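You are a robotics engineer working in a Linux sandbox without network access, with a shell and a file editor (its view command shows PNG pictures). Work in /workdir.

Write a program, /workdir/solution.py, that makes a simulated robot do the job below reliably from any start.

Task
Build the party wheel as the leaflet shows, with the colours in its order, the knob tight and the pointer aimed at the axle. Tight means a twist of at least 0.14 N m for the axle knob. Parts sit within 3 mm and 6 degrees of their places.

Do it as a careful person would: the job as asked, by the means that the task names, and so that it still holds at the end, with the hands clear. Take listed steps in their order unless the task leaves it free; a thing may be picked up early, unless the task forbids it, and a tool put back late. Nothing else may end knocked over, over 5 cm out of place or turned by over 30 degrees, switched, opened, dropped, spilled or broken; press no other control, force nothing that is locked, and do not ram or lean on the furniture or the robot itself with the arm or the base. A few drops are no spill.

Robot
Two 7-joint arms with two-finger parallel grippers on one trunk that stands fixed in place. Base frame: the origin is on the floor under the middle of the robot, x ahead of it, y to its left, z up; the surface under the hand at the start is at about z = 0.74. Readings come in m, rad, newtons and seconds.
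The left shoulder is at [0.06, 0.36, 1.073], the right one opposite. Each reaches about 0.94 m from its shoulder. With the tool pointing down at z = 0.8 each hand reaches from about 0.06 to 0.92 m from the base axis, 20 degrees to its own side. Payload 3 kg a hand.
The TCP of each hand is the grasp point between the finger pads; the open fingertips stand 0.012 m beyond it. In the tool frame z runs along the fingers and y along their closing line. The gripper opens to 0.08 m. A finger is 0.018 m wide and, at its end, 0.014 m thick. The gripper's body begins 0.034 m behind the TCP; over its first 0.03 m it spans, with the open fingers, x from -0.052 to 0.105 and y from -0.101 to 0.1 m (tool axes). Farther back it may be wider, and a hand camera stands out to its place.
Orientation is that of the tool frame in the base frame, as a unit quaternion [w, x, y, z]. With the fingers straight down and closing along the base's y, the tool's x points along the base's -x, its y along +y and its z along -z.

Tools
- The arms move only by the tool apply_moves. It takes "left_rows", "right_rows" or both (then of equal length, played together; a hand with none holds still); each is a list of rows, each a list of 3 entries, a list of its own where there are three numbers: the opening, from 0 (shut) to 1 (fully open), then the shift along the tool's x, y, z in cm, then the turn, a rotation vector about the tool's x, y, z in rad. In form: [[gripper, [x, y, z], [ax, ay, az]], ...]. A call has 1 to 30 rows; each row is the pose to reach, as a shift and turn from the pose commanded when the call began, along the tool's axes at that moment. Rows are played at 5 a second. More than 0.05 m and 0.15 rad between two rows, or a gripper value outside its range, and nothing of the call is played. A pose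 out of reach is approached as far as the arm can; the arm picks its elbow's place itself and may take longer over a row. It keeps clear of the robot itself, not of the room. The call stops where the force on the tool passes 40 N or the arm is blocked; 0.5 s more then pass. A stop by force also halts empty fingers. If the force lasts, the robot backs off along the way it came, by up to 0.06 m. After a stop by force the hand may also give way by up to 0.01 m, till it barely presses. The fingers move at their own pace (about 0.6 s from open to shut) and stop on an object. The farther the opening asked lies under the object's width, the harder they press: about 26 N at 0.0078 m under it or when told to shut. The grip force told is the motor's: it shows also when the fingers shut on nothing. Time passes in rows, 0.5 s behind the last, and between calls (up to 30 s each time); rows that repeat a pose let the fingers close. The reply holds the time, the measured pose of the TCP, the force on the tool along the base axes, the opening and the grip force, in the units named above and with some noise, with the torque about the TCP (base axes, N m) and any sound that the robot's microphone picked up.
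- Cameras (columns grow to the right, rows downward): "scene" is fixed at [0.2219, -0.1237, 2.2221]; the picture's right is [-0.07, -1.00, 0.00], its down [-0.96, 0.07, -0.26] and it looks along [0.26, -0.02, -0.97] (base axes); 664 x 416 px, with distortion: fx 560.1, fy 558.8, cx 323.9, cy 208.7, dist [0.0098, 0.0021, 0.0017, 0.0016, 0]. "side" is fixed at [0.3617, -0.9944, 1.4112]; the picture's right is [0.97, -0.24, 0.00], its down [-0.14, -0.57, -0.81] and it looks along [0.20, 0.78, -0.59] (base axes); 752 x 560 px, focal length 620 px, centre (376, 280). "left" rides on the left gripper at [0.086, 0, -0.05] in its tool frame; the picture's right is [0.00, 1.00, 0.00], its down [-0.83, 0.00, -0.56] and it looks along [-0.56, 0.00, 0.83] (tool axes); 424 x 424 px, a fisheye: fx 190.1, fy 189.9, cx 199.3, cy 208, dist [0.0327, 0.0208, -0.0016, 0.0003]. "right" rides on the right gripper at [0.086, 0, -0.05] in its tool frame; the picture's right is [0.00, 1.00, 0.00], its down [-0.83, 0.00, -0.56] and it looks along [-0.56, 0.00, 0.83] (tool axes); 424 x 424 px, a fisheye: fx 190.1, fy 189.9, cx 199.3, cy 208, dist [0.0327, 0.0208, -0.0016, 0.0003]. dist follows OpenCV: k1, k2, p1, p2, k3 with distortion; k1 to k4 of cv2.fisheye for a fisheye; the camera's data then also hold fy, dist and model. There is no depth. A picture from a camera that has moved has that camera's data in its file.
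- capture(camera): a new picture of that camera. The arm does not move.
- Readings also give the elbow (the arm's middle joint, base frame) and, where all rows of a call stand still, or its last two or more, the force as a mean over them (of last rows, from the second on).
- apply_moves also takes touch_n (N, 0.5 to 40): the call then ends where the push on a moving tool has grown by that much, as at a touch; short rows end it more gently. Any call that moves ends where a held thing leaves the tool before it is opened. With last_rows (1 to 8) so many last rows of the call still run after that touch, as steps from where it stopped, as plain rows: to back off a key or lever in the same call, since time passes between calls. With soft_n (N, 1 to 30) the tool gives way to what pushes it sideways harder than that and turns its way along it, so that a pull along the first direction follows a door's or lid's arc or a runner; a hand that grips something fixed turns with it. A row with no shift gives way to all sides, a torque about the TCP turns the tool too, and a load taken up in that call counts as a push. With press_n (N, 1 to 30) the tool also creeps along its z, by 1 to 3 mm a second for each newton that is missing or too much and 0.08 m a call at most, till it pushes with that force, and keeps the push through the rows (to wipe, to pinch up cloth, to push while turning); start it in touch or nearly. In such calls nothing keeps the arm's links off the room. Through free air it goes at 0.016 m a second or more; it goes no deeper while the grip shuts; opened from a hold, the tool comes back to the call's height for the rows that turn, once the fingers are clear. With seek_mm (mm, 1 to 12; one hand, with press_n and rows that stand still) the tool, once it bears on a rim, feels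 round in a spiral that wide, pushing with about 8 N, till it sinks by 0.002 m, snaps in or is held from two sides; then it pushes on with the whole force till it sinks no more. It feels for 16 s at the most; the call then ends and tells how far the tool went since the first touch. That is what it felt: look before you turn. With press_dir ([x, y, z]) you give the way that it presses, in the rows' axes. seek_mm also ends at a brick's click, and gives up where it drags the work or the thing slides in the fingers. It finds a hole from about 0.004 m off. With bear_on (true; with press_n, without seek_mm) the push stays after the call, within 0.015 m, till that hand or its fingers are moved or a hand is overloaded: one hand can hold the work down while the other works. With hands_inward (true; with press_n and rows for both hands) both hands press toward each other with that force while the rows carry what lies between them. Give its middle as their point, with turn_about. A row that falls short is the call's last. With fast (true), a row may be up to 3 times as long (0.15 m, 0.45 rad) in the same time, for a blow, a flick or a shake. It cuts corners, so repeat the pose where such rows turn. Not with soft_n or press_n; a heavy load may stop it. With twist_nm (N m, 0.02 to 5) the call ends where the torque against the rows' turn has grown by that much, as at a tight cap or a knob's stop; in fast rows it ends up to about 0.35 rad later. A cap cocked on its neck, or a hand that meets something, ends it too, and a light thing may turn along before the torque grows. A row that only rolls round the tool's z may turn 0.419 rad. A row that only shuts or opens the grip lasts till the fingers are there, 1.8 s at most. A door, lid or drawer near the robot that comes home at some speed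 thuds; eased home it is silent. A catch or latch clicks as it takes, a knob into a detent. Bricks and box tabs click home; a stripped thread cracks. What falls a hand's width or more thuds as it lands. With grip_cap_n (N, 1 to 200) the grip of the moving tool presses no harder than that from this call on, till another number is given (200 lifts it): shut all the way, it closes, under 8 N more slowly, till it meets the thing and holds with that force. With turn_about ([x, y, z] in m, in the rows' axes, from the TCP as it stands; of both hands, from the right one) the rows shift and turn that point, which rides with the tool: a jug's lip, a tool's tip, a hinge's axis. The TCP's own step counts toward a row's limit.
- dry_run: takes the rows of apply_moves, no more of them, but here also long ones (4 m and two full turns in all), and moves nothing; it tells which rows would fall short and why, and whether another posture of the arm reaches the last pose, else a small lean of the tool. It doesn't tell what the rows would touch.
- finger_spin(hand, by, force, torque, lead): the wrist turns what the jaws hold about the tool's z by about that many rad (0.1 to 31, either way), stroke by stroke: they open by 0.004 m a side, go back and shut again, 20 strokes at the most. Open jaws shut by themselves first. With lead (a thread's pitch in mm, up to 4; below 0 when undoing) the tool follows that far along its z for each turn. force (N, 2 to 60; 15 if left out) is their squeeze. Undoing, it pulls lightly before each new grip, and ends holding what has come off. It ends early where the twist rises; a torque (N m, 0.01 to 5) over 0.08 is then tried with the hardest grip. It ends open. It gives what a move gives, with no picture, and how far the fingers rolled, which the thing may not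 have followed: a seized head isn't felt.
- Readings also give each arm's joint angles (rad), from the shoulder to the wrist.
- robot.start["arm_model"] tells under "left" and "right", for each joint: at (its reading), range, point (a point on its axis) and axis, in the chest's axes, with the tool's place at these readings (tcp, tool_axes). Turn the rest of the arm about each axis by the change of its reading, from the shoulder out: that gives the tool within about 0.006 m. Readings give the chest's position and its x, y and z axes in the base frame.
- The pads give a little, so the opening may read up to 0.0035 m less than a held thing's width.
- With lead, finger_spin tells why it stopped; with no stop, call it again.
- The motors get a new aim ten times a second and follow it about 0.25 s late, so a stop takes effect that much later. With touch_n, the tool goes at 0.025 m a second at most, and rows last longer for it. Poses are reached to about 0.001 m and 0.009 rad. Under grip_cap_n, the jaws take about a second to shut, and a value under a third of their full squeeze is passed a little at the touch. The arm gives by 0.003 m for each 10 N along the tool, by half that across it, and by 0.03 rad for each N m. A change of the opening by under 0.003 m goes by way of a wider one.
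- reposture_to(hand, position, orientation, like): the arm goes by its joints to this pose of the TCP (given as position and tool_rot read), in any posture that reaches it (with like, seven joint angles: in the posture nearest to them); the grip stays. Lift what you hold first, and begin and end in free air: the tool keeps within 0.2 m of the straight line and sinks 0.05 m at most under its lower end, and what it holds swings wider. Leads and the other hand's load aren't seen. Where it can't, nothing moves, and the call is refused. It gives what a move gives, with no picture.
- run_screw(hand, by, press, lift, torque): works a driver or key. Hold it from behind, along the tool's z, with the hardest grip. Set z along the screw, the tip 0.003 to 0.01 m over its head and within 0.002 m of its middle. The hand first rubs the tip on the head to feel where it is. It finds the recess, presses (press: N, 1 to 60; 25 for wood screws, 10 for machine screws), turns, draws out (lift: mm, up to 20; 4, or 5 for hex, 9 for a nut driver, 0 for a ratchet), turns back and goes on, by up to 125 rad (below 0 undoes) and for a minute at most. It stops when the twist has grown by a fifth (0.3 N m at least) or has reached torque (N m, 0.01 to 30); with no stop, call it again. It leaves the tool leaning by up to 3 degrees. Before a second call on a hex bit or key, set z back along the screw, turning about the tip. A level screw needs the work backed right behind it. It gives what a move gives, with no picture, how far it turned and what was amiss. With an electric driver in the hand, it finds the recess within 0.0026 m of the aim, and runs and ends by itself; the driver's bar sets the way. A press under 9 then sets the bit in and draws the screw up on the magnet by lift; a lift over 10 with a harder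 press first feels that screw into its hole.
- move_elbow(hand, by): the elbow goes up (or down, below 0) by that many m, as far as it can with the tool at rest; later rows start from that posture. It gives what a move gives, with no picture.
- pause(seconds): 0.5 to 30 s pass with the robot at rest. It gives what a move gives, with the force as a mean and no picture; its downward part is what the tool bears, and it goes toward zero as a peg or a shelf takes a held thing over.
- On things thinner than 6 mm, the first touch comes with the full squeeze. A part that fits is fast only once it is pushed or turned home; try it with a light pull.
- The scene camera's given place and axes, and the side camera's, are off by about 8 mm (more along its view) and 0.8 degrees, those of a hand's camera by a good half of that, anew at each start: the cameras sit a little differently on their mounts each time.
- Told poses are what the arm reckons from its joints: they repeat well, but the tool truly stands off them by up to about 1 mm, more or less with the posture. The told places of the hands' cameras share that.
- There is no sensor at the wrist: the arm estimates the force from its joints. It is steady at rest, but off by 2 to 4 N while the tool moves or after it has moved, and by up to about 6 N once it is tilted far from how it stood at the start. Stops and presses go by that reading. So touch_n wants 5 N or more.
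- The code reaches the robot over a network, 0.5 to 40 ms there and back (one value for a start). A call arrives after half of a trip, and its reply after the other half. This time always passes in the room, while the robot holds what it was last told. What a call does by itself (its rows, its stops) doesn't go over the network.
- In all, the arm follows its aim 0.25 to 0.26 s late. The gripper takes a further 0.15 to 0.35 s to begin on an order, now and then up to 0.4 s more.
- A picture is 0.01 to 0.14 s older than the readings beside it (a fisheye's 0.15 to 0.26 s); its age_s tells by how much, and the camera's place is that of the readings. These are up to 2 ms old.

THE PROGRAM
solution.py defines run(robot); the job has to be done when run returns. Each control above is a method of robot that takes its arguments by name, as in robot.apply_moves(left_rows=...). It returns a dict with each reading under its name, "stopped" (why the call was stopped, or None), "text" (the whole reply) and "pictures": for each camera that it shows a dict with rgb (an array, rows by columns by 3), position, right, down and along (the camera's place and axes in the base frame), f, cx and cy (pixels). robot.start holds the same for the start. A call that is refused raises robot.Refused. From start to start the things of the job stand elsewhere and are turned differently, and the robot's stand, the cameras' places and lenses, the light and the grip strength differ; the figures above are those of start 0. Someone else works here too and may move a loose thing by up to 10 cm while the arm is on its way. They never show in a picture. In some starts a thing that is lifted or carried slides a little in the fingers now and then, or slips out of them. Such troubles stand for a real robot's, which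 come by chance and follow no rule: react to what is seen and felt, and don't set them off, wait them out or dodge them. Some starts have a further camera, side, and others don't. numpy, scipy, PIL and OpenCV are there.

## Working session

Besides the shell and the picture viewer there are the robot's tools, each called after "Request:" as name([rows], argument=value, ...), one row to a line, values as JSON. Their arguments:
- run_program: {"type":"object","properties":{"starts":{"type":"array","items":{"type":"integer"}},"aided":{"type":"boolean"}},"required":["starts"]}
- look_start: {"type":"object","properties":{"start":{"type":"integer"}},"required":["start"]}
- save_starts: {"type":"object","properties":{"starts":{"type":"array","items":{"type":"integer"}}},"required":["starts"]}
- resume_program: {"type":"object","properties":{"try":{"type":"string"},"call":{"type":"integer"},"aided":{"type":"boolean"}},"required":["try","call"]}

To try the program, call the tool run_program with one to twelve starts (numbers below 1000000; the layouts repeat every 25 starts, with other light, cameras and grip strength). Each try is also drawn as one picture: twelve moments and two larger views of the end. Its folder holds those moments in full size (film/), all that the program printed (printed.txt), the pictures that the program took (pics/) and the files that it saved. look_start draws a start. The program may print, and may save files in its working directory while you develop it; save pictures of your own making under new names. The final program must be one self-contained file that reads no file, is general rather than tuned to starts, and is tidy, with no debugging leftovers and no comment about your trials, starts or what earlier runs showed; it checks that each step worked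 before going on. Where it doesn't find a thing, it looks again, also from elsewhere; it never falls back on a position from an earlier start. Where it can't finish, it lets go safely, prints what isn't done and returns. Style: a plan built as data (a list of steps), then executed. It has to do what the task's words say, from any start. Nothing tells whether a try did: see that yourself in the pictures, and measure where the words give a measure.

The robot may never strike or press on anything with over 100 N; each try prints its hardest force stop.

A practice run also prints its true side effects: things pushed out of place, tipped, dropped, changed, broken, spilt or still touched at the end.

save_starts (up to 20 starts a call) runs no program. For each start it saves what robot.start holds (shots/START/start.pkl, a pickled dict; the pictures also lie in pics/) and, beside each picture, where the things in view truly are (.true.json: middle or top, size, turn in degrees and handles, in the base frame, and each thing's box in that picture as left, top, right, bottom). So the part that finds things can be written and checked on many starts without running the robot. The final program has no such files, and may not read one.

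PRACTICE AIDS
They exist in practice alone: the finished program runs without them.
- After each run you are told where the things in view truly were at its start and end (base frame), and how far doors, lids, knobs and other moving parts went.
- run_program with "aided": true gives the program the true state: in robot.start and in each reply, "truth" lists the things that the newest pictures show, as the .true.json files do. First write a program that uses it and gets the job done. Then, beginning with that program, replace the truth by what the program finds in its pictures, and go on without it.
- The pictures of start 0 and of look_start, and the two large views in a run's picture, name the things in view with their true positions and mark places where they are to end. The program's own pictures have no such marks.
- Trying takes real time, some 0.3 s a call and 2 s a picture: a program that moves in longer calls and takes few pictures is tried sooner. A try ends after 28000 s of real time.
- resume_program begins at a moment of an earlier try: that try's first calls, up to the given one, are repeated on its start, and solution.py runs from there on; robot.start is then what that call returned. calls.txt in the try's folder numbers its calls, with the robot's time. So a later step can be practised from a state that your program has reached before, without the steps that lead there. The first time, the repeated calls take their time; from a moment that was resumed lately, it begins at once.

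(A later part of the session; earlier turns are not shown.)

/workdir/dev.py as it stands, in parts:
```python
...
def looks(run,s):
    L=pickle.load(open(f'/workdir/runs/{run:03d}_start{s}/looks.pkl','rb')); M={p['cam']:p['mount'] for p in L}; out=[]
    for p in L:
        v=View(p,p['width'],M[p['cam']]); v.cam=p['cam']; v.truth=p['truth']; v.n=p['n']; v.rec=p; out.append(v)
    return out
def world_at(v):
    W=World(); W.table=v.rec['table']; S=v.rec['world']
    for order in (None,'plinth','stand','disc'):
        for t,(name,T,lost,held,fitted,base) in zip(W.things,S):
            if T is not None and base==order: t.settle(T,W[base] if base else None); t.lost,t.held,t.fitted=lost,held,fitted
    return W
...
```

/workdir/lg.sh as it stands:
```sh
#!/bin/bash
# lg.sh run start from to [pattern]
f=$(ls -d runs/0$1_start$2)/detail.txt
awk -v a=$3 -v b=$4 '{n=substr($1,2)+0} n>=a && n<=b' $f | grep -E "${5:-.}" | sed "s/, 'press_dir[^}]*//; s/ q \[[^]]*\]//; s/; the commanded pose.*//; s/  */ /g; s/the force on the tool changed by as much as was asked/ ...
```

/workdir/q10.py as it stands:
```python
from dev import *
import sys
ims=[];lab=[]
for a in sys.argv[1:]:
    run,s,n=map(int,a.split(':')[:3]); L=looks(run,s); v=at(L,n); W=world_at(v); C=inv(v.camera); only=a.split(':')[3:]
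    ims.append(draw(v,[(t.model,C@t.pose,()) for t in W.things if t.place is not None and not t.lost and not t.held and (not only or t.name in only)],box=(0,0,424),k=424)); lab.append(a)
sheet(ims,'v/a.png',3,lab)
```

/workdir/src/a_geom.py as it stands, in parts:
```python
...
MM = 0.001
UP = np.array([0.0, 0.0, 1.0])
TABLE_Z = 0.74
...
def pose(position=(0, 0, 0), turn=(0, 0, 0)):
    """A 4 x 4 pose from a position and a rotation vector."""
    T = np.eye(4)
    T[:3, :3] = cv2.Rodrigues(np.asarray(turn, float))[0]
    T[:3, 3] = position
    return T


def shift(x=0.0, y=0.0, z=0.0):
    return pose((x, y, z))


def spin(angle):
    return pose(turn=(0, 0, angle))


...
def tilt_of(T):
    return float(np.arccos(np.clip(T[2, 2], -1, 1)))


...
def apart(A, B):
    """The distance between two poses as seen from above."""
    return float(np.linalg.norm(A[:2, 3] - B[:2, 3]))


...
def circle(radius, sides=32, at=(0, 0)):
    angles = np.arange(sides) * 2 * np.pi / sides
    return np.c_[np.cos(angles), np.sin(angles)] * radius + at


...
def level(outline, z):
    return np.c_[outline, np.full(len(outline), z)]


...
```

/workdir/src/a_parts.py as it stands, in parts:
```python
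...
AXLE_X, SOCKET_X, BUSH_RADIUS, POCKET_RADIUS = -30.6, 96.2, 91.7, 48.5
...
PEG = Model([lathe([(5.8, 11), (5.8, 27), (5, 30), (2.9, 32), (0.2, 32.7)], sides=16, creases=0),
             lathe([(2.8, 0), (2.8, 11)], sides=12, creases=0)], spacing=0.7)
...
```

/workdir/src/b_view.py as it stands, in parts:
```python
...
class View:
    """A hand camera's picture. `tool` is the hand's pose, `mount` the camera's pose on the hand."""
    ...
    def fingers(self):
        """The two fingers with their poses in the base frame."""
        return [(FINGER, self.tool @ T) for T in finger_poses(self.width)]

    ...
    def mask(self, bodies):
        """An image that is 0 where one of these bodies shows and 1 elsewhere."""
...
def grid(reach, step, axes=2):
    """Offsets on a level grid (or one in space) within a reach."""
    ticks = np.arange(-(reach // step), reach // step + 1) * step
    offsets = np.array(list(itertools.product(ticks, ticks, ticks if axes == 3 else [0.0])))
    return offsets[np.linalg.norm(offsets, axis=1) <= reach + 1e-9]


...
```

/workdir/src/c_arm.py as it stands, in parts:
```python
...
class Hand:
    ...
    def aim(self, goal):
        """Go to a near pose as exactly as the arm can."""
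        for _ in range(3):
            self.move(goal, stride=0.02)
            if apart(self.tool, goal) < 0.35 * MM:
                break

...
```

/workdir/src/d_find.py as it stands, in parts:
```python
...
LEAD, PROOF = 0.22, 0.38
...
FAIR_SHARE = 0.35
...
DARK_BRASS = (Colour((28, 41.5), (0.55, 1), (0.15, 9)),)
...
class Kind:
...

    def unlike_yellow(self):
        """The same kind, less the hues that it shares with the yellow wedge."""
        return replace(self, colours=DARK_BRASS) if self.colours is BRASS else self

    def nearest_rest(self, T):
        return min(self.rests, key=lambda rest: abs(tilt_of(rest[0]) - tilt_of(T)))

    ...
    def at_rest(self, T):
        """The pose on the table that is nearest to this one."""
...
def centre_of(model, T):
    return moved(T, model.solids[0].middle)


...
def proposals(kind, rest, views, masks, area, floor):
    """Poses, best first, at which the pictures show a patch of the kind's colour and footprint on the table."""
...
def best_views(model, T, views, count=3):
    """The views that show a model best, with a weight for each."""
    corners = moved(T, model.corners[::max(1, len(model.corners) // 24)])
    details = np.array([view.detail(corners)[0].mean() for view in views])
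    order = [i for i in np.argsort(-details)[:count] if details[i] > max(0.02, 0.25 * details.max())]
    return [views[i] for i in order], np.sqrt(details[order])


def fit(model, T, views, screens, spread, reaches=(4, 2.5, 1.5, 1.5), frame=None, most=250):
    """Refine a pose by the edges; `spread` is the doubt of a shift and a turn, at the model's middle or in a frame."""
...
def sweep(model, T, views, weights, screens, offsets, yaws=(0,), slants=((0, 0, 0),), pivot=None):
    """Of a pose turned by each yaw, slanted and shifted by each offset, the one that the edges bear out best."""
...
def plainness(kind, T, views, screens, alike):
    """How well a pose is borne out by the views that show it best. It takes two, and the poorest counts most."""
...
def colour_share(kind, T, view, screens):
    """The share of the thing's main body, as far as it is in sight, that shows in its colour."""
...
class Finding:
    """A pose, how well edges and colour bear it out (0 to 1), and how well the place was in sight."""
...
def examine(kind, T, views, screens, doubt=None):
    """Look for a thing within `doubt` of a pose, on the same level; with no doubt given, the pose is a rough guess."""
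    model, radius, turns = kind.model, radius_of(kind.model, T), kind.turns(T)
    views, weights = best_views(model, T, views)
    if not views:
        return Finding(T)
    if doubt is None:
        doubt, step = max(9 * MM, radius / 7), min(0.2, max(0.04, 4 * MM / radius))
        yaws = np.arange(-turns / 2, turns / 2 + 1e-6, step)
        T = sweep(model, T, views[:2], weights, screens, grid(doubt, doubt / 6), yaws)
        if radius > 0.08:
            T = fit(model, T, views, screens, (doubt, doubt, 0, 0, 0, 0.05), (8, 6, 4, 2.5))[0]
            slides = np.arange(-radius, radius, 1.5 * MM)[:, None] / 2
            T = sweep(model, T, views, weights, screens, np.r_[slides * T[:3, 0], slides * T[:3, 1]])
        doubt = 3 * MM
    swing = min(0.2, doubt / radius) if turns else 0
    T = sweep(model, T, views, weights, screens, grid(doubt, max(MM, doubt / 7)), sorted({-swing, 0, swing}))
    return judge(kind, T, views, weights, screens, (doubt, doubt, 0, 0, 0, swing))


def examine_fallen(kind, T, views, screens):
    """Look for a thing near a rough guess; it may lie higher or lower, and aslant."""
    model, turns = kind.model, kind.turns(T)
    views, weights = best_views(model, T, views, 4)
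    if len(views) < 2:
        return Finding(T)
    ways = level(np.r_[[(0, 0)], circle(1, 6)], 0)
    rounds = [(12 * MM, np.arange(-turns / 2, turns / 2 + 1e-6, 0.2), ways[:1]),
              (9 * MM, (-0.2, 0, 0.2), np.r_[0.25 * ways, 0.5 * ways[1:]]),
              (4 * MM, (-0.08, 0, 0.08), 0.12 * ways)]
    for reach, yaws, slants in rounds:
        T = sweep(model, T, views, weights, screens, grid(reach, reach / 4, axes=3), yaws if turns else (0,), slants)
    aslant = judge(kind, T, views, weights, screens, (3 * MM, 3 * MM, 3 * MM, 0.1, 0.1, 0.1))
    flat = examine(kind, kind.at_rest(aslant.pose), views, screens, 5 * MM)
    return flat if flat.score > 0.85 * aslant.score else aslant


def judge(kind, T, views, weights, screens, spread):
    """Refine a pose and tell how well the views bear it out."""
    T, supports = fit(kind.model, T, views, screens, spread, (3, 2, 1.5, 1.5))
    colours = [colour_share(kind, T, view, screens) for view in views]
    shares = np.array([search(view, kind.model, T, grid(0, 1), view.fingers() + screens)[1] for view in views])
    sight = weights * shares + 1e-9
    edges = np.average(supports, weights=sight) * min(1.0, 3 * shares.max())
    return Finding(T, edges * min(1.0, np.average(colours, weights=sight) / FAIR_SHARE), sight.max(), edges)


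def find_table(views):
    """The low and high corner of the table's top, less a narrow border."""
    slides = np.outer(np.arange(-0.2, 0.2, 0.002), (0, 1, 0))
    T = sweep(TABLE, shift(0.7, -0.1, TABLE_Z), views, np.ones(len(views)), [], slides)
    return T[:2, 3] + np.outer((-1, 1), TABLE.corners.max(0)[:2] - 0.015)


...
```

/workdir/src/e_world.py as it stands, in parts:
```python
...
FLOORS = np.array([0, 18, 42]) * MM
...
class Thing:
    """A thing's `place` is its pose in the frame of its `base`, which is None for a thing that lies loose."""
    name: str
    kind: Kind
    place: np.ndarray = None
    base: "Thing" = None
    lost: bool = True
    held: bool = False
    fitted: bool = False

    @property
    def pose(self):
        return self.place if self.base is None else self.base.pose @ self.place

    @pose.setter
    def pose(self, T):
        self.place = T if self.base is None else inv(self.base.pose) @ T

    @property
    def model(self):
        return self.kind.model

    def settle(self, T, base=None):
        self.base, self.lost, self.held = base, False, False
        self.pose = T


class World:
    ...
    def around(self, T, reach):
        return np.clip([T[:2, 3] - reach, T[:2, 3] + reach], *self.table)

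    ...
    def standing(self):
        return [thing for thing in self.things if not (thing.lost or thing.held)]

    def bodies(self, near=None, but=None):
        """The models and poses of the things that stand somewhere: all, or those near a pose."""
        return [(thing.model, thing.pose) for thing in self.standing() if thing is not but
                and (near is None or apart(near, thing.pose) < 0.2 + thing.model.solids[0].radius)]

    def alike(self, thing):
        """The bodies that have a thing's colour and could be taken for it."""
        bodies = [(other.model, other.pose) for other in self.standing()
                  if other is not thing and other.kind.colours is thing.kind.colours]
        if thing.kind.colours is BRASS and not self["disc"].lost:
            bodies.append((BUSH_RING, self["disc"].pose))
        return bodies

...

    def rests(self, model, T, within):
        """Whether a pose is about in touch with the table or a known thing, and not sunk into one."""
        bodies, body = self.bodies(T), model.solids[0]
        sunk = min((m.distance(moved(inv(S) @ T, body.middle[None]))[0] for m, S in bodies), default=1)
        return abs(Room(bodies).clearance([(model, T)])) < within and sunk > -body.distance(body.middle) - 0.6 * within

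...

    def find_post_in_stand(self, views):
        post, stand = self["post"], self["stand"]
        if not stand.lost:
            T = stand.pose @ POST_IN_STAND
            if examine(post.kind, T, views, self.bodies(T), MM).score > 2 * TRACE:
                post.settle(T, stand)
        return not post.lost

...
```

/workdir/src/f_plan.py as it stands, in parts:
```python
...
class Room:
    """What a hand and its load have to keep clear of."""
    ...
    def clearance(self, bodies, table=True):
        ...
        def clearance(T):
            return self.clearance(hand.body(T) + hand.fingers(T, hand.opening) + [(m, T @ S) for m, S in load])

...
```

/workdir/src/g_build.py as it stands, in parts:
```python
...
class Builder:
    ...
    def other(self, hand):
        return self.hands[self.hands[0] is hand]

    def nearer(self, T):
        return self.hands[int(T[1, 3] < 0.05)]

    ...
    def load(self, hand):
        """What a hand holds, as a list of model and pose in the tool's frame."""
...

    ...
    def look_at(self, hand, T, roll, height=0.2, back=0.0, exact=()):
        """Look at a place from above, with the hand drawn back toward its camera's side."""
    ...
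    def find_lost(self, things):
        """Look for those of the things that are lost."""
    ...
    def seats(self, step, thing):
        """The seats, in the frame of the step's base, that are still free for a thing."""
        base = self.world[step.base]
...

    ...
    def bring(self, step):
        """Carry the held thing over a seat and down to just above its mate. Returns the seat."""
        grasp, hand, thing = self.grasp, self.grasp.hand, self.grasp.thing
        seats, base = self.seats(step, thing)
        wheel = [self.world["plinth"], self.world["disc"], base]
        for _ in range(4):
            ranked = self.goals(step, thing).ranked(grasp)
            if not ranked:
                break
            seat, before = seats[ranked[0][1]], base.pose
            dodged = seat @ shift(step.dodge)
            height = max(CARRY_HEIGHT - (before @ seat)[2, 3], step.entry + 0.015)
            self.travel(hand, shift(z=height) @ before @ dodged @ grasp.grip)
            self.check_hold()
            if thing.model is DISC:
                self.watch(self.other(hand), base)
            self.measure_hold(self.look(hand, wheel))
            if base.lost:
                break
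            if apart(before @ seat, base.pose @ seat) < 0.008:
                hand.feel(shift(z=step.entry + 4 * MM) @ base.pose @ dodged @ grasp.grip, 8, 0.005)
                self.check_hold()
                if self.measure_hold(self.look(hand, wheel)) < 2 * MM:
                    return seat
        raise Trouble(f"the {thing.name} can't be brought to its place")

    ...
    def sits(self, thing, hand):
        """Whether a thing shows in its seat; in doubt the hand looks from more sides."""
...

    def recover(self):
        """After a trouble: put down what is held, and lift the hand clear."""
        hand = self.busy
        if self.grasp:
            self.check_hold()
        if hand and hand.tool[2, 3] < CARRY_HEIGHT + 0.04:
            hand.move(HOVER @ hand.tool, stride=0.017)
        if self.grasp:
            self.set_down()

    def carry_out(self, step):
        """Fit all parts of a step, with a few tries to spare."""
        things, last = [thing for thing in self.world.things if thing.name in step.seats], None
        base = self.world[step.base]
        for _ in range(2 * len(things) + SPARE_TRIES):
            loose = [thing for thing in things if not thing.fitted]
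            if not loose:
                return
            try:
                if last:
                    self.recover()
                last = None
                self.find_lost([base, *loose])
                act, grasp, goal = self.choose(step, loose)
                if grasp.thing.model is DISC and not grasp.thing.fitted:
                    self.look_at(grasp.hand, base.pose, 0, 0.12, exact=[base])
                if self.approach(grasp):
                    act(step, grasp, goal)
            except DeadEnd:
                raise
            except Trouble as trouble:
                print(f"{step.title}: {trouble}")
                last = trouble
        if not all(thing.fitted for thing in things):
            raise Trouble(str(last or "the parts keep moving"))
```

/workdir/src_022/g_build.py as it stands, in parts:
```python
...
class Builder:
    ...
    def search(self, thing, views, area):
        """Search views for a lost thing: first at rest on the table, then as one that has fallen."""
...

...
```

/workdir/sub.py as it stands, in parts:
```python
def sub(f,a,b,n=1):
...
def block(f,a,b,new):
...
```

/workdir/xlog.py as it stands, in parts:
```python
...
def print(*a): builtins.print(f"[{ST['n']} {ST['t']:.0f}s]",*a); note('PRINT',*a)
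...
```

```bash
cd /workdir && export OMP_NUM_THREADS=1 && W=150 ./lg.sh 27 214 24 110 'PRINT|weigh|CHOOSE|dry|left the' | head -30; python q10.py 27:214:35 27:214:37 27:214:39
```

```text
[24 61s] CHOOSE fit_in ring left at [889.3 350.3 0. ] lean 25 roll 164 cost 1.8 slack 0.035 to [471.9 -0.3]
[32 79s] l 19 [472.7 -0.6 119.6] F [-1.7 -2.1 1.9] w 0.0 row 19: the held thing left the tool
[32 79s] PRINT ring onto the axle: the left arm stopped: row 19: the held thing left the tool
[32 79s] PRINT ring onto the axle: the ring slipped out of the fingers
[109 217s] PRINT Stopped: the ring is not to be found. Not done: ring onto the axle; disc onto the axle; wedges into the disc; pegs into the rim; wash
[110 225s] PRINT cpu 56
```

View /workdir/v/a.png

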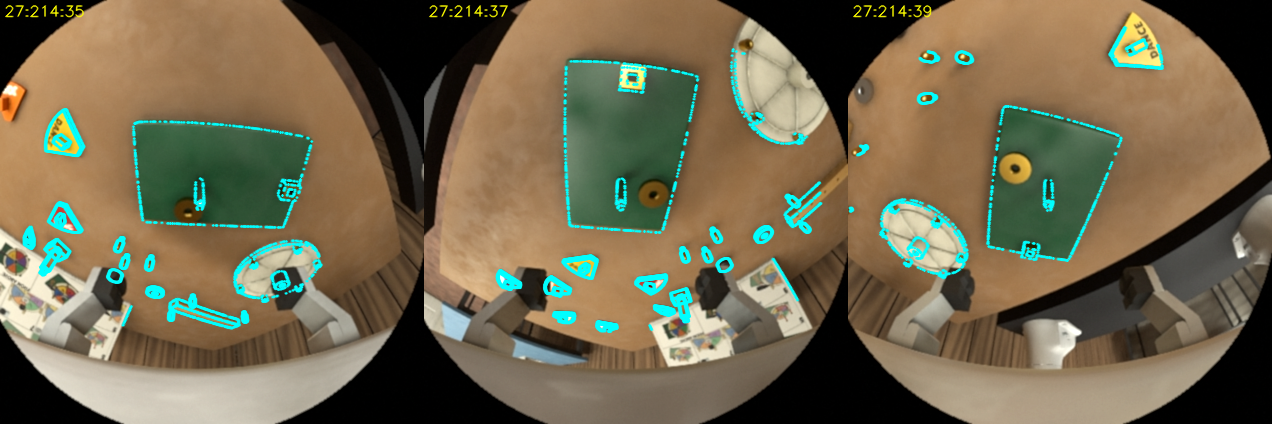

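```bash
cd /workdir && export OMP_NUM_THREADS=1 && cat > q23.py <<'E'
from dev import *
L=looks(27,214); V=[v for v in L if 33<=v.n<=39]; W=world_at(V[-1]); t=W['ring']; kind=t.kind.unlike_yellow()
masks=[v.mask(W.alike(t)) for v in V]
for k in (kind,t.kind):
  for fl in FLOORS:
    for T in proposals(k,np.eye(4),V,masks,W.around(t.pose,.22),TABLE_Z+fl)[:2]:
        b=W.bodies(T); f=examine_fallen(k,T,V,b); body=t.model.solids[0]
        print(fl,T[:3,3],W.rests(t.model,T,.01),'gap %.4f'%Room(b).clearance([(t.model,T)]),'->',f.pose[:3,3],'%.2f'%f.score,W.rests(t.model,f.pose,.0035),'gap %.4f'%Room(b).clearance([(t.model,f.pose)]),'%.2f'%plainness(k,f.pose,V,b,W.alike(t)))
E
python q23.py
```

```text
0.0 [0.526 0.015 0.74 ] False gap -0.0080 -> [0.519 0.018 0.751] 0.59 False gap -0.0088 0.81
0.018000000000000002 [0.518 0.017 0.758] True gap 0.0000 -> [0.516 0.016 0.754] 0.65 False gap -0.0055 0.83
0.042 [0.504 0.015 0.782] False gap 0.0112 -> [0.516 0.016 0.755] 0.63 False gap -0.0046 0.84
0.0 [0.524 0.013 0.74 ] False gap -0.0080 -> [0.519 0.01  0.747] 0.66 False gap -0.0088 0.00
0.0 [ 0.558 -0.209  0.74 ] False gap -0.0035 -> [ 0.56  -0.209  0.73 ] 0.44 False gap -0.0172 0.00
0.018000000000000002 [0.516 0.017 0.758] True gap 0.0000 -> [0.52  0.015 0.751] 0.60 False gap -0.0086 0.79
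0.018000000000000002 [0.398 0.103 0.758] False gap -0.0039 -> [0.4   0.109 0.742] 0.22 False gap -0.0081 0.00
0.042 [0.502 0.019 0.782] False gap 0.0113 -> [0.516 0.016 0.754] 0.64 False gap -0.0044 0.85
0.042 [ 0.516 -0.167  0.782] False gap 0.0203 -> [ 0.531 -0.17   0.768] 0.25 False gap 0.0100 0.32
```

```bash
cd /workdir && export OMP_NUM_THREADS=1 && cp -r src src_027 && cat > ed.py <<'E'
from sub import sub, block
block('d_find.py','    def unlike_yellow(','    def nearest_rest(','''    def unlike_yellow(self):
        """The same kind, less the hues that a peg shares with the yellow wedge."""
        return replace(self, colours=DARK_BRASS) if self.model is PEG else self

''')
block('d_find.py','def examine_fallen(','def judge(','''def fit_fallen(kind, T, views, screens):
    """The pose of a thing near a rough guess; it may lie higher or lower, and aslant."""
    model, turns = kind.model, kind.turns(T)
    views, weights = best_views(model, T, views, 4)
    if len(views) < 2:
        return T
    ways = level(np.r_[[(0, 0)], circle(1, 6)], 0)
    rounds = [(12 * MM, np.arange(-turns / 2, turns / 2 + 1e-6, 0.2), ways[:1]),
              (9 * MM, (-0.2, 0, 0.2), np.r_[0.25 * ways, 0.5 * ways[1:]]),
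              (4 * MM, (-0.08, 0, 0.08), 0.12 * ways)]
    for reach, yaws, slants in rounds:
        T = sweep(model, T, views, weights, screens, grid(reach, reach / 4, axes=3), yaws if turns else (0,), slants)
    return fit(model, T, views, screens, (3 * MM, 3 * MM, 3 * MM, 0.1, 0.1, 0.1), (3, 2, 1.5, 1.5))[0]


''')
sub('d_find.py','''    return judge(kind, T, views, weights, screens, (doubt, doubt, 0, 0, 0, swing))
''','''    T, supports = fit(model, T, views, screens, (doubt, doubt, 0, 0, 0, swing), (3, 2, 1.5, 1.5))
    colours = [colour_share(kind, T, view, screens) for view in views]
    shares = np.array([search(view, model, T, grid(0, 1), view.fingers() + screens)[1] for view in views])
    sight = weights * shares + 1e-9
    edges = np.average(supports, weights=sight) * min(1.0, 3 * shares.max())
    return Finding(T, edges * min(1.0, np.average(colours, weights=sight) / FAIR_SHARE), sight.max(), edges)
''')
block('d_find.py','def judge(','def find_table(','')
sub('e_world.py','''    """A thing's `place` is its pose in the frame of its `base`, which is None for a thing that lies loose."""
''','''    """A thing's `place` is its pose in the frame of its `base`, which is None for a thing that lies loose.

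    `aim` is the pose of the seat to which it was last carried.
    """
''')
sub('e_world.py','''    lost: bool = True
''','''    aim: np.ndarray = None
    lost: bool = True
''')
block('e_world.py','    def rests(','    def find_post_in_stand(','''    def propped(self, model, T, give):
        """This pose, raised or lowered a little to rest on what is under it: a list of one pose, or of none."""
        room, heights = Room(self.bodies(T)), np.arange(-12 * MM - give, 12 * MM, 0.5 * MM)
        free = np.array([room.clearance([(model, shift(z=z) @ T)]) > -give for z in heights])
        rests = heights[1:][free[1:] & ~free[:-1]] + give - 0.25 * MM
        return [shift(z=z) @ T for z in sorted(rests, key=abs)[:1]]

    def weigh(self, thing, T, views):
        """Fit a fallen thing near a rough guess, lying flat or aslant. Returns how plainly it shows, and its pose."""
        kind, model, screens = thing.kind.unlike_yellow(), thing.model, self.bodies(T)
        aslant = fit_fallen(kind, T, views, screens)
        flat = kind.at_rest(aslant)
        flat = pose(centre_of(model, aslant) - centre_of(model, flat)) @ flat
        options = [(trust, S) for trust, R in ((1.0, flat), (0.85, aslant)) for S in self.propped(model, R, 1.5 * MM)]
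        if thing.aim is not None and apart(aslant, thing.aim) < 8 * MM:
            options += [(1.0, thing.aim), (0.85, aslant)]
        found = [(0.0, aslant)]
        for trust, S in options:
            S = examine(kind, S, views, screens, 4 * MM).pose
            found.append((trust * plainness(kind, S, views, screens, self.alike(thing)), S))
        return max(found, key=lambda lead: lead[0])

    def leads(self, thing, views, area):
        """Poses, best first, at which a fallen thing may lie: at its seat, on the table, the plinth or the wheel."""
        printed = [(other.model, other.pose) for other in self.standing() if other.name == "leaflet"]
        masks, kind = [view.mask(self.alike(thing) + printed) for view in views], thing.kind.unlike_yellow()
        guesses = [] if thing.aim is None else [thing.aim]
        for floor, (rest, _) in itertools.product(FLOORS, kind.rests):
            poses = proposals(kind, rest, views, masks, area, TABLE_Z + floor)
            guesses += itertools.islice((T for T in poses if self.propped(thing.model, T, 3 * MM)), 2)
        found = sorted((self.weigh(thing, T, views) for T in guesses), key=lambda lead: -lead[0])
        return [T for value, T in found if value > LEAD]

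''')
sub('g_build.py','''            dodged = seat @ shift(step.dodge)
''','''            thing.aim, dodged = before @ seat, seat @ shift(step.dodge)
''')
sub('g_build.py','''                self.find_lost([base, *loose])
''','''                self.find_lost([base, *loose])
                if step.let_go and self.has_slid_home(step, loose[0]):
                    continue
''')
sub('g_build.py','''    def recover(self):''','''    def has_slid_home(self, step, thing):
        """Whether a thing that came down on its mate has slid into its seat by itself; it then counts as fitted."""
        found, base, hand = thing.pose, self.world[step.base], self.nearer(thing.pose)
        if thing.aim is not None and apart(found, thing.aim) < 3 * MM:
            thing.settle(base.pose @ step.seats[thing.name][0], base)
            self.look_at(hand, thing.pose, -0.7, 0.13)
            thing.fitted = self.sits(thing, hand)
            if not thing.fitted:
                thing.settle(found)
        return thing.fitted

    def recover(self):''')
E
python ed.py; ./mk.sh; python lint.py; cat > q22.py <<'E'
from dev import *
import time,sys
def run(r,s,name,ns,aim=None):
    P=pickle.load(open(f'/workdir/runs/{r:03d}_start{s}/looks.pkl','rb')); M={p['cam']:p['mount'] for p in P}
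    for a,b in ns:
        V=[]
        for p in P:
            if a<=p['n']<=b: v=View(p,p['width'],M[p['cam']]); v.rec=p; V.append(v)
        W=world_at(V[-1]); t=[t for t in W.things if t.name==name and not t.fitted and t.lost][0]
        t.aim=aim(W) if aim else None
        R=[]; w=W.weigh
        def weigh(*a):
            r=w(*a); R.append(r); return r
        W.weigh=weigh; t0=time.time(); W.leads(t,V,W.around(t.pose,0.25))
        print(s,name,a,len(V),'%.0fs'%(time.time()-t0),[('%.2f'%v,(1000*(centre_of(t.model,T)-TABLE_Z*UP)).round(1).tolist(),round(np.degrees(tilt_of(T)))) for v,T in sorted(R,key=lambda r:-r[0])[:3]],flush=True)
if sys.argv[1]=='a':
    run(27,214,'ring',[(33,39),(33,51)],lambda W:W['plinth'].pose@shift(AXLE_X*MM,0,.018))
    run(22,162,'peg',[(300,305),(306,319)])
    run(22,153,'pointer',[(374,379),(374,391)],lambda W:W['plinth'].pose@shift(SOCKET_X*MM,0,.0755)@spin(np.pi))
    run(22,153,'pointer',[(374,379),(374,391)])
    run(25,153,'pointer',[(381,387),(403,409)])
else:
    run(24,162,'peg',[(325,332),(345,349),(367,373),(391,397),(439,444),(445,462),(463,468),(602,607)])
E
timeout 500 python q22.py a & timeout 500 python q22.py b > /tmp/b.txt; wait; cat /tmp/b.txt
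```

```text
unused ['numpy', '__getitem__']
undefined set()
214 ring 33 2 2s [('0.70', [513.6, 17.5, 22.8], 0), ('0.27', [710.6, 177.4, 41.5], 24), ('0.23', [393.9, 92.8, 37.1], 0)]
214 ring 33 8 4s [('0.80', [516.2, 16.2, 22.8], 0), ('0.14', [392.3, 92.9, 37.0], 0), ('0.00', [480.2, 11.1, 15.0], 24)]
162 peg 300 3 6s [('0.37', [917.3, 274.2, 5.9], 90), ('0.21', [1044.9, 173.1, 8.8], 90), ('0.01', [1009.2, 211.0, 20.4], 0)]
162 peg 306 6 6s [('0.21', [799.6, 194.5, 24.1], 90), ('0.15', [799.2, 210.8, 39.3], 4), ('0.05', [758.8, 296.9, 18.1], 37)]
153 pointer 374 3 16s [('0.71', [578.4, -27.8, 80.5], 0), ('0.48', [549.2, -51.1, 23.1], 0), ('0.27', [618.0, -50.7, 42.3], 30)]
153 pointer 374 9 26s [('0.67', [578.4, -27.8, 80.5], 0), ('0.43', [470.9, -126.6, 4.8], 0), ('0.26', [608.5, -72.6, 32.0], 0)]
153 pointer 374 3 11s [('0.48', [549.2, -51.1, 23.1], 0), ('0.27', [618.0, -50.7, 42.3], 30), ('0.14', [628.7, 9.2, 13.4], 14)]
153 pointer 374 9 20s [('0.43', [470.9, -126.6, 4.8], 0), ('0.26', [608.5, -72.6, 32.0], 0), ('0.26', [539.8, -56.2, 31.8], 0)]
153 pointer 381 3 13s [('0.68', [497.2, -191.9, 49.0], 0), ('0.00', [551.0, -54.9, 32.6], 10), ('0.00', [525.6, -209.5, 34.6], 32)]
153 pointer 403 3 14s [('0.71', [484.0, -160.5, 49.2], 0), ('0.39', [595.2, -40.6, 38.3], 24), ('0.00', [470.7, -143.2, 16.7], 28)]
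162 peg 325 3 18s [('0.53', [610.0, -15.2, 64.6], 0), ('0.44', [761.4, -178.0, 12.5], 61), ('0.16', [554.4, -147.3, 39.5], 106)]
162 peg 345 3 19s [('0.65', [575.2, -93.3, 64.4], 0), ('0.21', [590.6, -96.2, 50.0], 90), ('0.18', [497.5, -136.8, 64.5], 90)]
162 peg 367 3 16s [('0.67', [475.2, -21.3, 57.8], 0), ('0.66', [475.2, -21.3, 57.6], 0), ('0.22', [502.4, -17.0, 42.9], 90)]
162 peg 391 3 14s [('0.53', [475.3, -136.9, 64.8], 0), ('0.25', [522.8, -230.9, 37.7], 90), ('0.13', [470.2, -124.8, 49.8], 90)]
162 peg 439 3 11s [('0.49', [476.0, -137.7, 64.5], 0), ('0.30', [530.5, -229.0, 38.0], 90), ('0.21', [461.6, -130.1, 49.6], 90)]
162 peg 445 9 21s [('0.52', [476.5, -138.0, 64.7], 0), ('0.10', [465.3, -125.4, 49.7], 90), ('0.03', [602.7, -55.0, 18.7], 33)]
162 peg 463 3 12s [('0.49', [476.2, -138.0, 64.8], 0), ('0.13', [464.4, -128.7, 49.8], 90), ('0.06', [539.7, -258.2, 5.6], 90)]
162 peg 602 3 17s [('0.59', [476.2, -137.8, 64.6], 0), ('0.17', [526.9, -229.7, 37.9], 90), ('0.14', [418.3, -114.5, 13.8], 90)]
```

```bash
cd /workdir && ls && wc -l src/*.py && cat mk.sh && python lint.py
```

```text
__pycache__
cam.py
chk.py
dev.py
e1.py
e2.py
e3.py
e4.py
e5.py
e5.txt
e6.py
e7.py
e8.py
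e9.py
ed.py
found.pkl
found0.pkl
lg.sh
lint.py
m10.pkl
m10b.pkl
mk.sh
mkres.py
mounts.pkl
p1.py
p2.py
p3.py
p4.py
p5.py
p6.py
p7.py
p8.py
p9.py
pics
q1.py
q10.py
q11.py
q12.npy
q12.py
q13.pkl
q13.py
q14.py
q15.py
q16.py
q17.py
q18.py
q19.py
q2.py
q20.py
q21.py
q22.py
q23.py
q3.py
q4.py
q5.py
q6.py
q7.npy
q7.py
q8.py
q9.py
runs
shots
solution.py
src
src_022
src_027
start0
sub.py
t1.py
t2.py
t3.py
t4.py
t5.py
t6.py
t7.py
v
x1.py
x2.py
x3.py
x4.py
x5.py
xa.py
xdrop.py
xh.py
xlib.py
xlog.py
xtmp.py
xtow.py
xx.py
  193 src/a_geom.py
   27 src/a_hand.py
   46 src/a_parts.py
  216 src/b_view.py
  154 src/c_arm.py
  306 src/d_find.py
  249 src/e_world.py
  228 src/f_plan.py
  533 src/g_build.py
   45 src/h_run.py
 1997 total
#!/bin/bash
# build solution.py from the parts, plus an optional test harness
cd /workdir; cat src/[a-w]_*.py $1 > solution.py
unused ['numpy', '__getitem__']
undefined set()
```

```bash
cd /workdir && cat src/e_world.py
```

```text
# ---------------------------------------------------------------- what is where

SEARCH_ORDER = (("plinth", "disc"), ("leaflet", "rack"),
                ("stand", "pointer", "knob", "washer", "ring", *(f"{name} wedge" for name in WEDGE_COLOURS)),
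                ("post", "peg"))
POST_IN_STAND = shift(z=5 * MM)
FLOORS = np.array([0, 18, 42]) * MM


@dataclass(eq=False)
class Thing:
    """A thing's `place` is its pose in the frame of its `base`, which is None for a thing that lies loose.

    `aim` is the pose of the seat to which it was last carried.
    """
    name: str
    kind: Kind
    place: np.ndarray = None
    base: "Thing" = None
    aim: np.ndarray = None
    lost: bool = True
    held: bool = False
    fitted: bool = False

    @property
    def pose(self):
        return self.place if self.base is None else self.base.pose @ self.place

    @pose.setter
    def pose(self, T):
        self.place = T if self.base is None else inv(self.base.pose) @ T

    @property
    def model(self):
        return self.kind.model

    def settle(self, T, base=None):
        self.base, self.lost, self.held = base, False, False
        self.pose = T


class World:
    """All things on the table, as last seen."""

    def __init__(self):
        self.things = [Thing(name, kind) for name, kind in KINDS.items() for _ in range(6 if name == "peg" else 1)]
        self.table = None

    def around(self, T, reach):
        return np.clip([T[:2, 3] - reach, T[:2, 3] + reach], *self.table)

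    def __getitem__(self, name):
        return next(thing for thing in self.things if thing.name == name)

    def standing(self):
        return [thing for thing in self.things if not (thing.lost or thing.held)]

    def bodies(self, near=None, but=None):
        """The models and poses of the things that stand somewhere: all, or those near a pose."""
        return [(thing.model, thing.pose) for thing in self.standing() if thing is not but
                and (near is None or apart(near, thing.pose) < 0.2 + thing.model.solids[0].radius)]

    def alike(self, thing):
        """The bodies that have a thing's colour and could be taken for it."""
        bodies = [(other.model, other.pose) for other in self.standing()
                  if other is not thing and other.kind.colours is thing.kind.colours]
        if thing.kind.colours is BRASS and not self["disc"].lost:
            bodies.append((BUSH_RING, self["disc"].pose))
        return bodies

    def is_free(self, model, T):
        """Whether no known thing stands in this place."""
        points = np.array([centre_of(model, T)] * 2)
        points[1, 2] = moved(T, model.corners)[:, 2].min() + 2 * MM
        return all(m.distance(moved(inv(S), points)).min() > 1.5 * MM for m, S in self.bodies(T))

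    def find(self, wanted, views, area=None, least=FOUND, screens=()):
        """Search the views for lost things: the large ones first, and of these the surest first."""
        area = self.table if area is None else area
        for names in SEARCH_ORDER:
            group = [thing for thing in wanted if thing.lost and thing.name in names]
            if self["post"] in group and self.find_post_in_stand(views):
                group.remove(self["post"])
            masks = [view.mask(self.bodies() + list(screens)) for view in views] if group else []
            findings = []
            for kind in dict.fromkeys(thing.kind for thing in group):
                count = sum(thing.kind is kind for thing in group)
                for rest, _ in kind.rests:
                    poses = proposals(kind, rest, views, masks, area, TABLE_Z)
                    poses = filter(partial(self.is_free, kind.model), poses)
                    findings += [(kind, examine(kind, T, views, self.bodies(T) + list(screens)))
                                 for T in itertools.islice(poses, count + 3)]
            for kind, finding in sorted(findings, key=lambda f: -f[1].certainty):
                thing = next((thing for thing in group if thing.lost and thing.kind is kind), None)
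                good = min(finding.score, finding.certainty + 0.15) > least
                if thing and good and self.is_free(kind.model, finding.pose):
                    thing.settle(finding.pose)

    def propped(self, model, T, give):
        """This pose, raised or lowered a little to rest on what is under it: a list of one pose, or of none."""
        room, heights = Room(self.bodies(T)), np.arange(-12 * MM - give, 12 * MM, 0.5 * MM)
        free = np.array([room.clearance([(model, shift(z=z) @ T)]) > -give for z in heights])
        rests = heights[1:][free[1:] & ~free[:-1]] + give - 0.25 * MM
        return [shift(z=z) @ T for z in sorted(rests, key=abs)[:1]]

    def weigh(self, thing, T, views):
        """Fit a fallen thing near a rough guess, lying flat or aslant. Returns how plainly it shows, and its pose."""
        kind, model, screens = thing.kind.unlike_yellow(), thing.model, self.bodies(T)
        aslant = fit_fallen(kind, T, views, screens)
        flat = kind.at_rest(aslant)
        flat = pose(centre_of(model, aslant) - centre_of(model, flat)) @ flat
        options = [(trust, S) for trust, R in ((1.0, flat), (0.85, aslant)) for S in self.propped(model, R, 1.5 * MM)]
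        if thing.aim is not None and apart(aslant, thing.aim) < 8 * MM:
            options += [(1.0, thing.aim), (0.85, aslant)]
        found = [(0.0, aslant)]
        for trust, S in options:
            S = examine(kind, S, views, screens, 4 * MM).pose
            found.append((trust * plainness(kind, S, views, screens, self.alike(thing)), S))
        return max(found, key=lambda lead: lead[0])

    def leads(self, thing, views, area):
        """Poses, best first, at which a fallen thing may lie: at its seat, on the table, the plinth or the wheel."""
        printed = [(other.model, other.pose) for other in self.standing() if other.name == "leaflet"]
        masks, kind = [view.mask(self.alike(thing) + printed) for view in views], thing.kind.unlike_yellow()
        guesses = [] if thing.aim is None else [thing.aim]
        for floor, (rest, _) in itertools.product(FLOORS, kind.rests):
            poses = proposals(kind, rest, views, masks, area, TABLE_Z + floor)
            guesses += itertools.islice((T for T in poses if self.propped(thing.model, T, 3 * MM)), 2)
        found = sorted((self.weigh(thing, T, views) for T in guesses), key=lambda lead: -lead[0])
        return [T for value, T in found if value > LEAD]

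    def find_post_in_stand(self, views):
        post, stand = self["post"], self["stand"]
        if not stand.lost:
            T = stand.pose @ POST_IN_STAND
            if examine(post.kind, T, views, self.bodies(T), MM).score > 2 * TRACE:
                post.settle(T, stand)
        return not post.lost

    def track(self, view, exact=(), screens=()):
        """Check each thing in sight against a new view. Those in `exact` are measured anew in any case."""
        if self["disc"].fitted:
            self.track_wheel(view, list(screens))
        for thing in self.things:
            if thing.lost or thing.held or thing.base is not None or (thing.name == "plinth" and self["disc"].fitted):
                continue
            doubt = 6 * MM if thing in exact else 3 * MM
            finding = examine(thing.kind, thing.pose, [view], self.bodies(thing.pose, thing) + list(screens), doubt)
            if finding.sight < (0.5 * IN_SIGHT if thing in exact else IN_SIGHT):
                continue
            score = max(finding.score, finding.edges - 0.15)
            if score < SURE and self.has_moved(thing, view, score, screens):
                continue
            if score > FOUND and (thing in exact or finding.sight > CLOSE_UP):
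                thing.pose = finding.pose

    def track_wheel(self, view, screens):
        """Measure the disc on its axle, and then the plinth's turn round that axle."""
        plinth, disc = self["plinth"], self["disc"]
        finding = self.measure_disc(view, screens)
        if finding.sight >= IN_SIGHT and finding.score < SURE and self.find_wheel([view], screens, finding.score + 0.1):
            finding = self.measure_disc(view, screens)
        if finding.sight >= IN_SIGHT and finding.score > FOUND:
            axle, hiding = finding.pose[:3, 3], [(DISC, finding.pose), *screens]
            T = pose((axle - moved(plinth.pose, (AXLE_X * MM, 0, 0))) * (1, 1, 0)) @ plinth.pose
            T = best_turn(PLINTH, T, view, view.fingers() + hiding, 0.5, axle)
            plinth.pose = fit(PLINTH, T, [view], hiding, (0.5 * MM, 0.5 * MM, 0, 0, 0, 0.01), frame=finding.pose)[0]
            disc.pose = finding.pose

    def measure_disc(self, view, screens):
        """The fitted disc's pose: its middle from the rim, its turn from the bushes and from what sits in it."""
        disc = self["disc"]
        riders = [thing for thing in self.things if thing.fitted and thing.base is disc]
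        parts = [solid.placed(thing.place) for thing in riders for solid in thing.model.solids]
        marks, whole = Model(DISC.solids[2:] + parts, DISC.lines[1:]), Model(DISC.solids + parts, DISC.lines, 1.5)
        screens = screens + [(thing.model, thing.pose) for thing in (self["post"], self["pointer"]) if thing.fitted]
        views, weights = best_views(DISC, disc.pose, [view])
        if not views:
            return Finding(disc.pose)
        T = sweep(RIM, disc.pose, views, weights, screens, grid(6 * MM, MM))
        T = fit(RIM, T, views, screens, (2 * MM, 2 * MM, 0, 0, 0, 0), (3, 2))[0]
        T = best_turn(marks, T, view, view.fingers() + screens + [(RIM, T)], np.pi / 6, T[:3, 3])
        wedges = [thing for thing in riders if thing.model is WEDGE]
        shown = [sum(colour_share(wedge.kind, T @ sixth @ wedge.place, view, screens) for wedge in wedges)
                 for sixth in SIXTHS]
        if max(shown) > 2 * shown[0] + 0.4:
            T = T @ SIXTHS[np.argmax(shown)]
        T, support = fit(whole, T, views, screens, (MM, MM, 0, 0, 0, 0.015), (2.5, 1.5, 1.5), most=600)
        share = search(view, DISC, T, grid(0, 1), view.fingers() + screens)[1]
        return Finding(T, support[0] * min(1.0, 3 * share), weights[0] * share)

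    def shows(self, thing, views, least):
        """Whether the views show a thing right where it should be. A peg has to stand out from its bush."""
        screens = self.bodies(thing.pose, thing)
        there, near = (examine(thing.kind, thing.pose, views, screens, doubt) for doubt in (MM, 5 * MM))
        if there.score < max(least, 0.8 * near.score) or apart(there.pose, thing.pose) > 2.2 * MM:
            return False
        if thing.model is not PEG:
            return True
        support, counted = evidence(thing.kind, thing.pose, views[-1], grid(2 * MM, MM), screens, self.alike(thing))
        return counted.mean() > 0.55 and support.max() > 0.48 * counted[support.argmax()]

    def has_moved(self, thing, view, score, screens):
        """Look for a better match near a thing that shows poorly; it counts as lost if there is no trace of it."""
        thing.lost = True
        self.find([thing], [view], self.around(thing.pose, 0.13), max(FOUND, score + 0.1), screens)
        if thing.lost and score > TRACE:
            thing.lost = False
            return False
        return True

    def find_wheel(self, views, screens, least):
        """Find the disc's rim near where it was, then the plinth's turn under it."""
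        plinth, disc = self["plinth"], self["disc"]
        views, weights = best_views(DISC, disc.pose, views)
        if not views:
            return False
        before = plinth.pose
        centred = sweep(DISC, disc.pose, views, weights, list(screens), grid(0.12, 2 * MM))
        plinth.pose = centred @ inv(disc.pose) @ before
        plinth.pose = sweep(PLINTH, plinth.pose, views, weights, [(DISC, centred), *screens], grid(2 * MM, MM),
                            np.radians(np.arange(-60, 60)), pivot=centred[:3, 3])
        finding = examine(disc.kind, disc.pose, views, self.bodies(disc.pose, disc) + list(screens), 6 * MM)
        if finding.score < max(least, FOUND):
            plinth.pose = before
            return False
        disc.pose = finding.pose
        return True

    def colour_order(self, views):
        """The wedges' colours in the leaflet's view from above, anticlockwise from the pointer; None if unclear."""
        angles = np.radians(30 + 60 * np.arange(6)[:, None] + np.repeat([-12, 0, 12], 3))
        radii = np.tile([13, 18, 23], 3)
        spots = np.dstack([0 * angles, -117.5 - radii * np.cos(angles), 48 + radii * np.sin(angles)]) * MM
        spots = moved(self["leaflet"].pose @ PAGE, spots)
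        votes, weight = np.zeros((6, 6)), 1e-9
        for view in views:
            detail, pixels = view.detail(spots)
            hue, saturation, _ = np.moveaxis(sample(view.hsv, pixels), -1, 0)
            for k, colours in enumerate(WEDGE_COLOURS.values()):
                likeness = np.exp(-(wrap(hue - np.mean(colours[0].hue), 360) / 20) ** 2) * (saturation > 0.25)
                votes[:, k] += (detail * likeness).sum(1)
            weight = weight + detail.sum(1, keepdims=True)
        sectors, choices = linear_sum_assignment(-votes / weight)
        if (votes / weight)[sectors, choices].min() < 0.3:
            return None
        return [list(WEDGE_COLOURS)[k] for k in choices]
```

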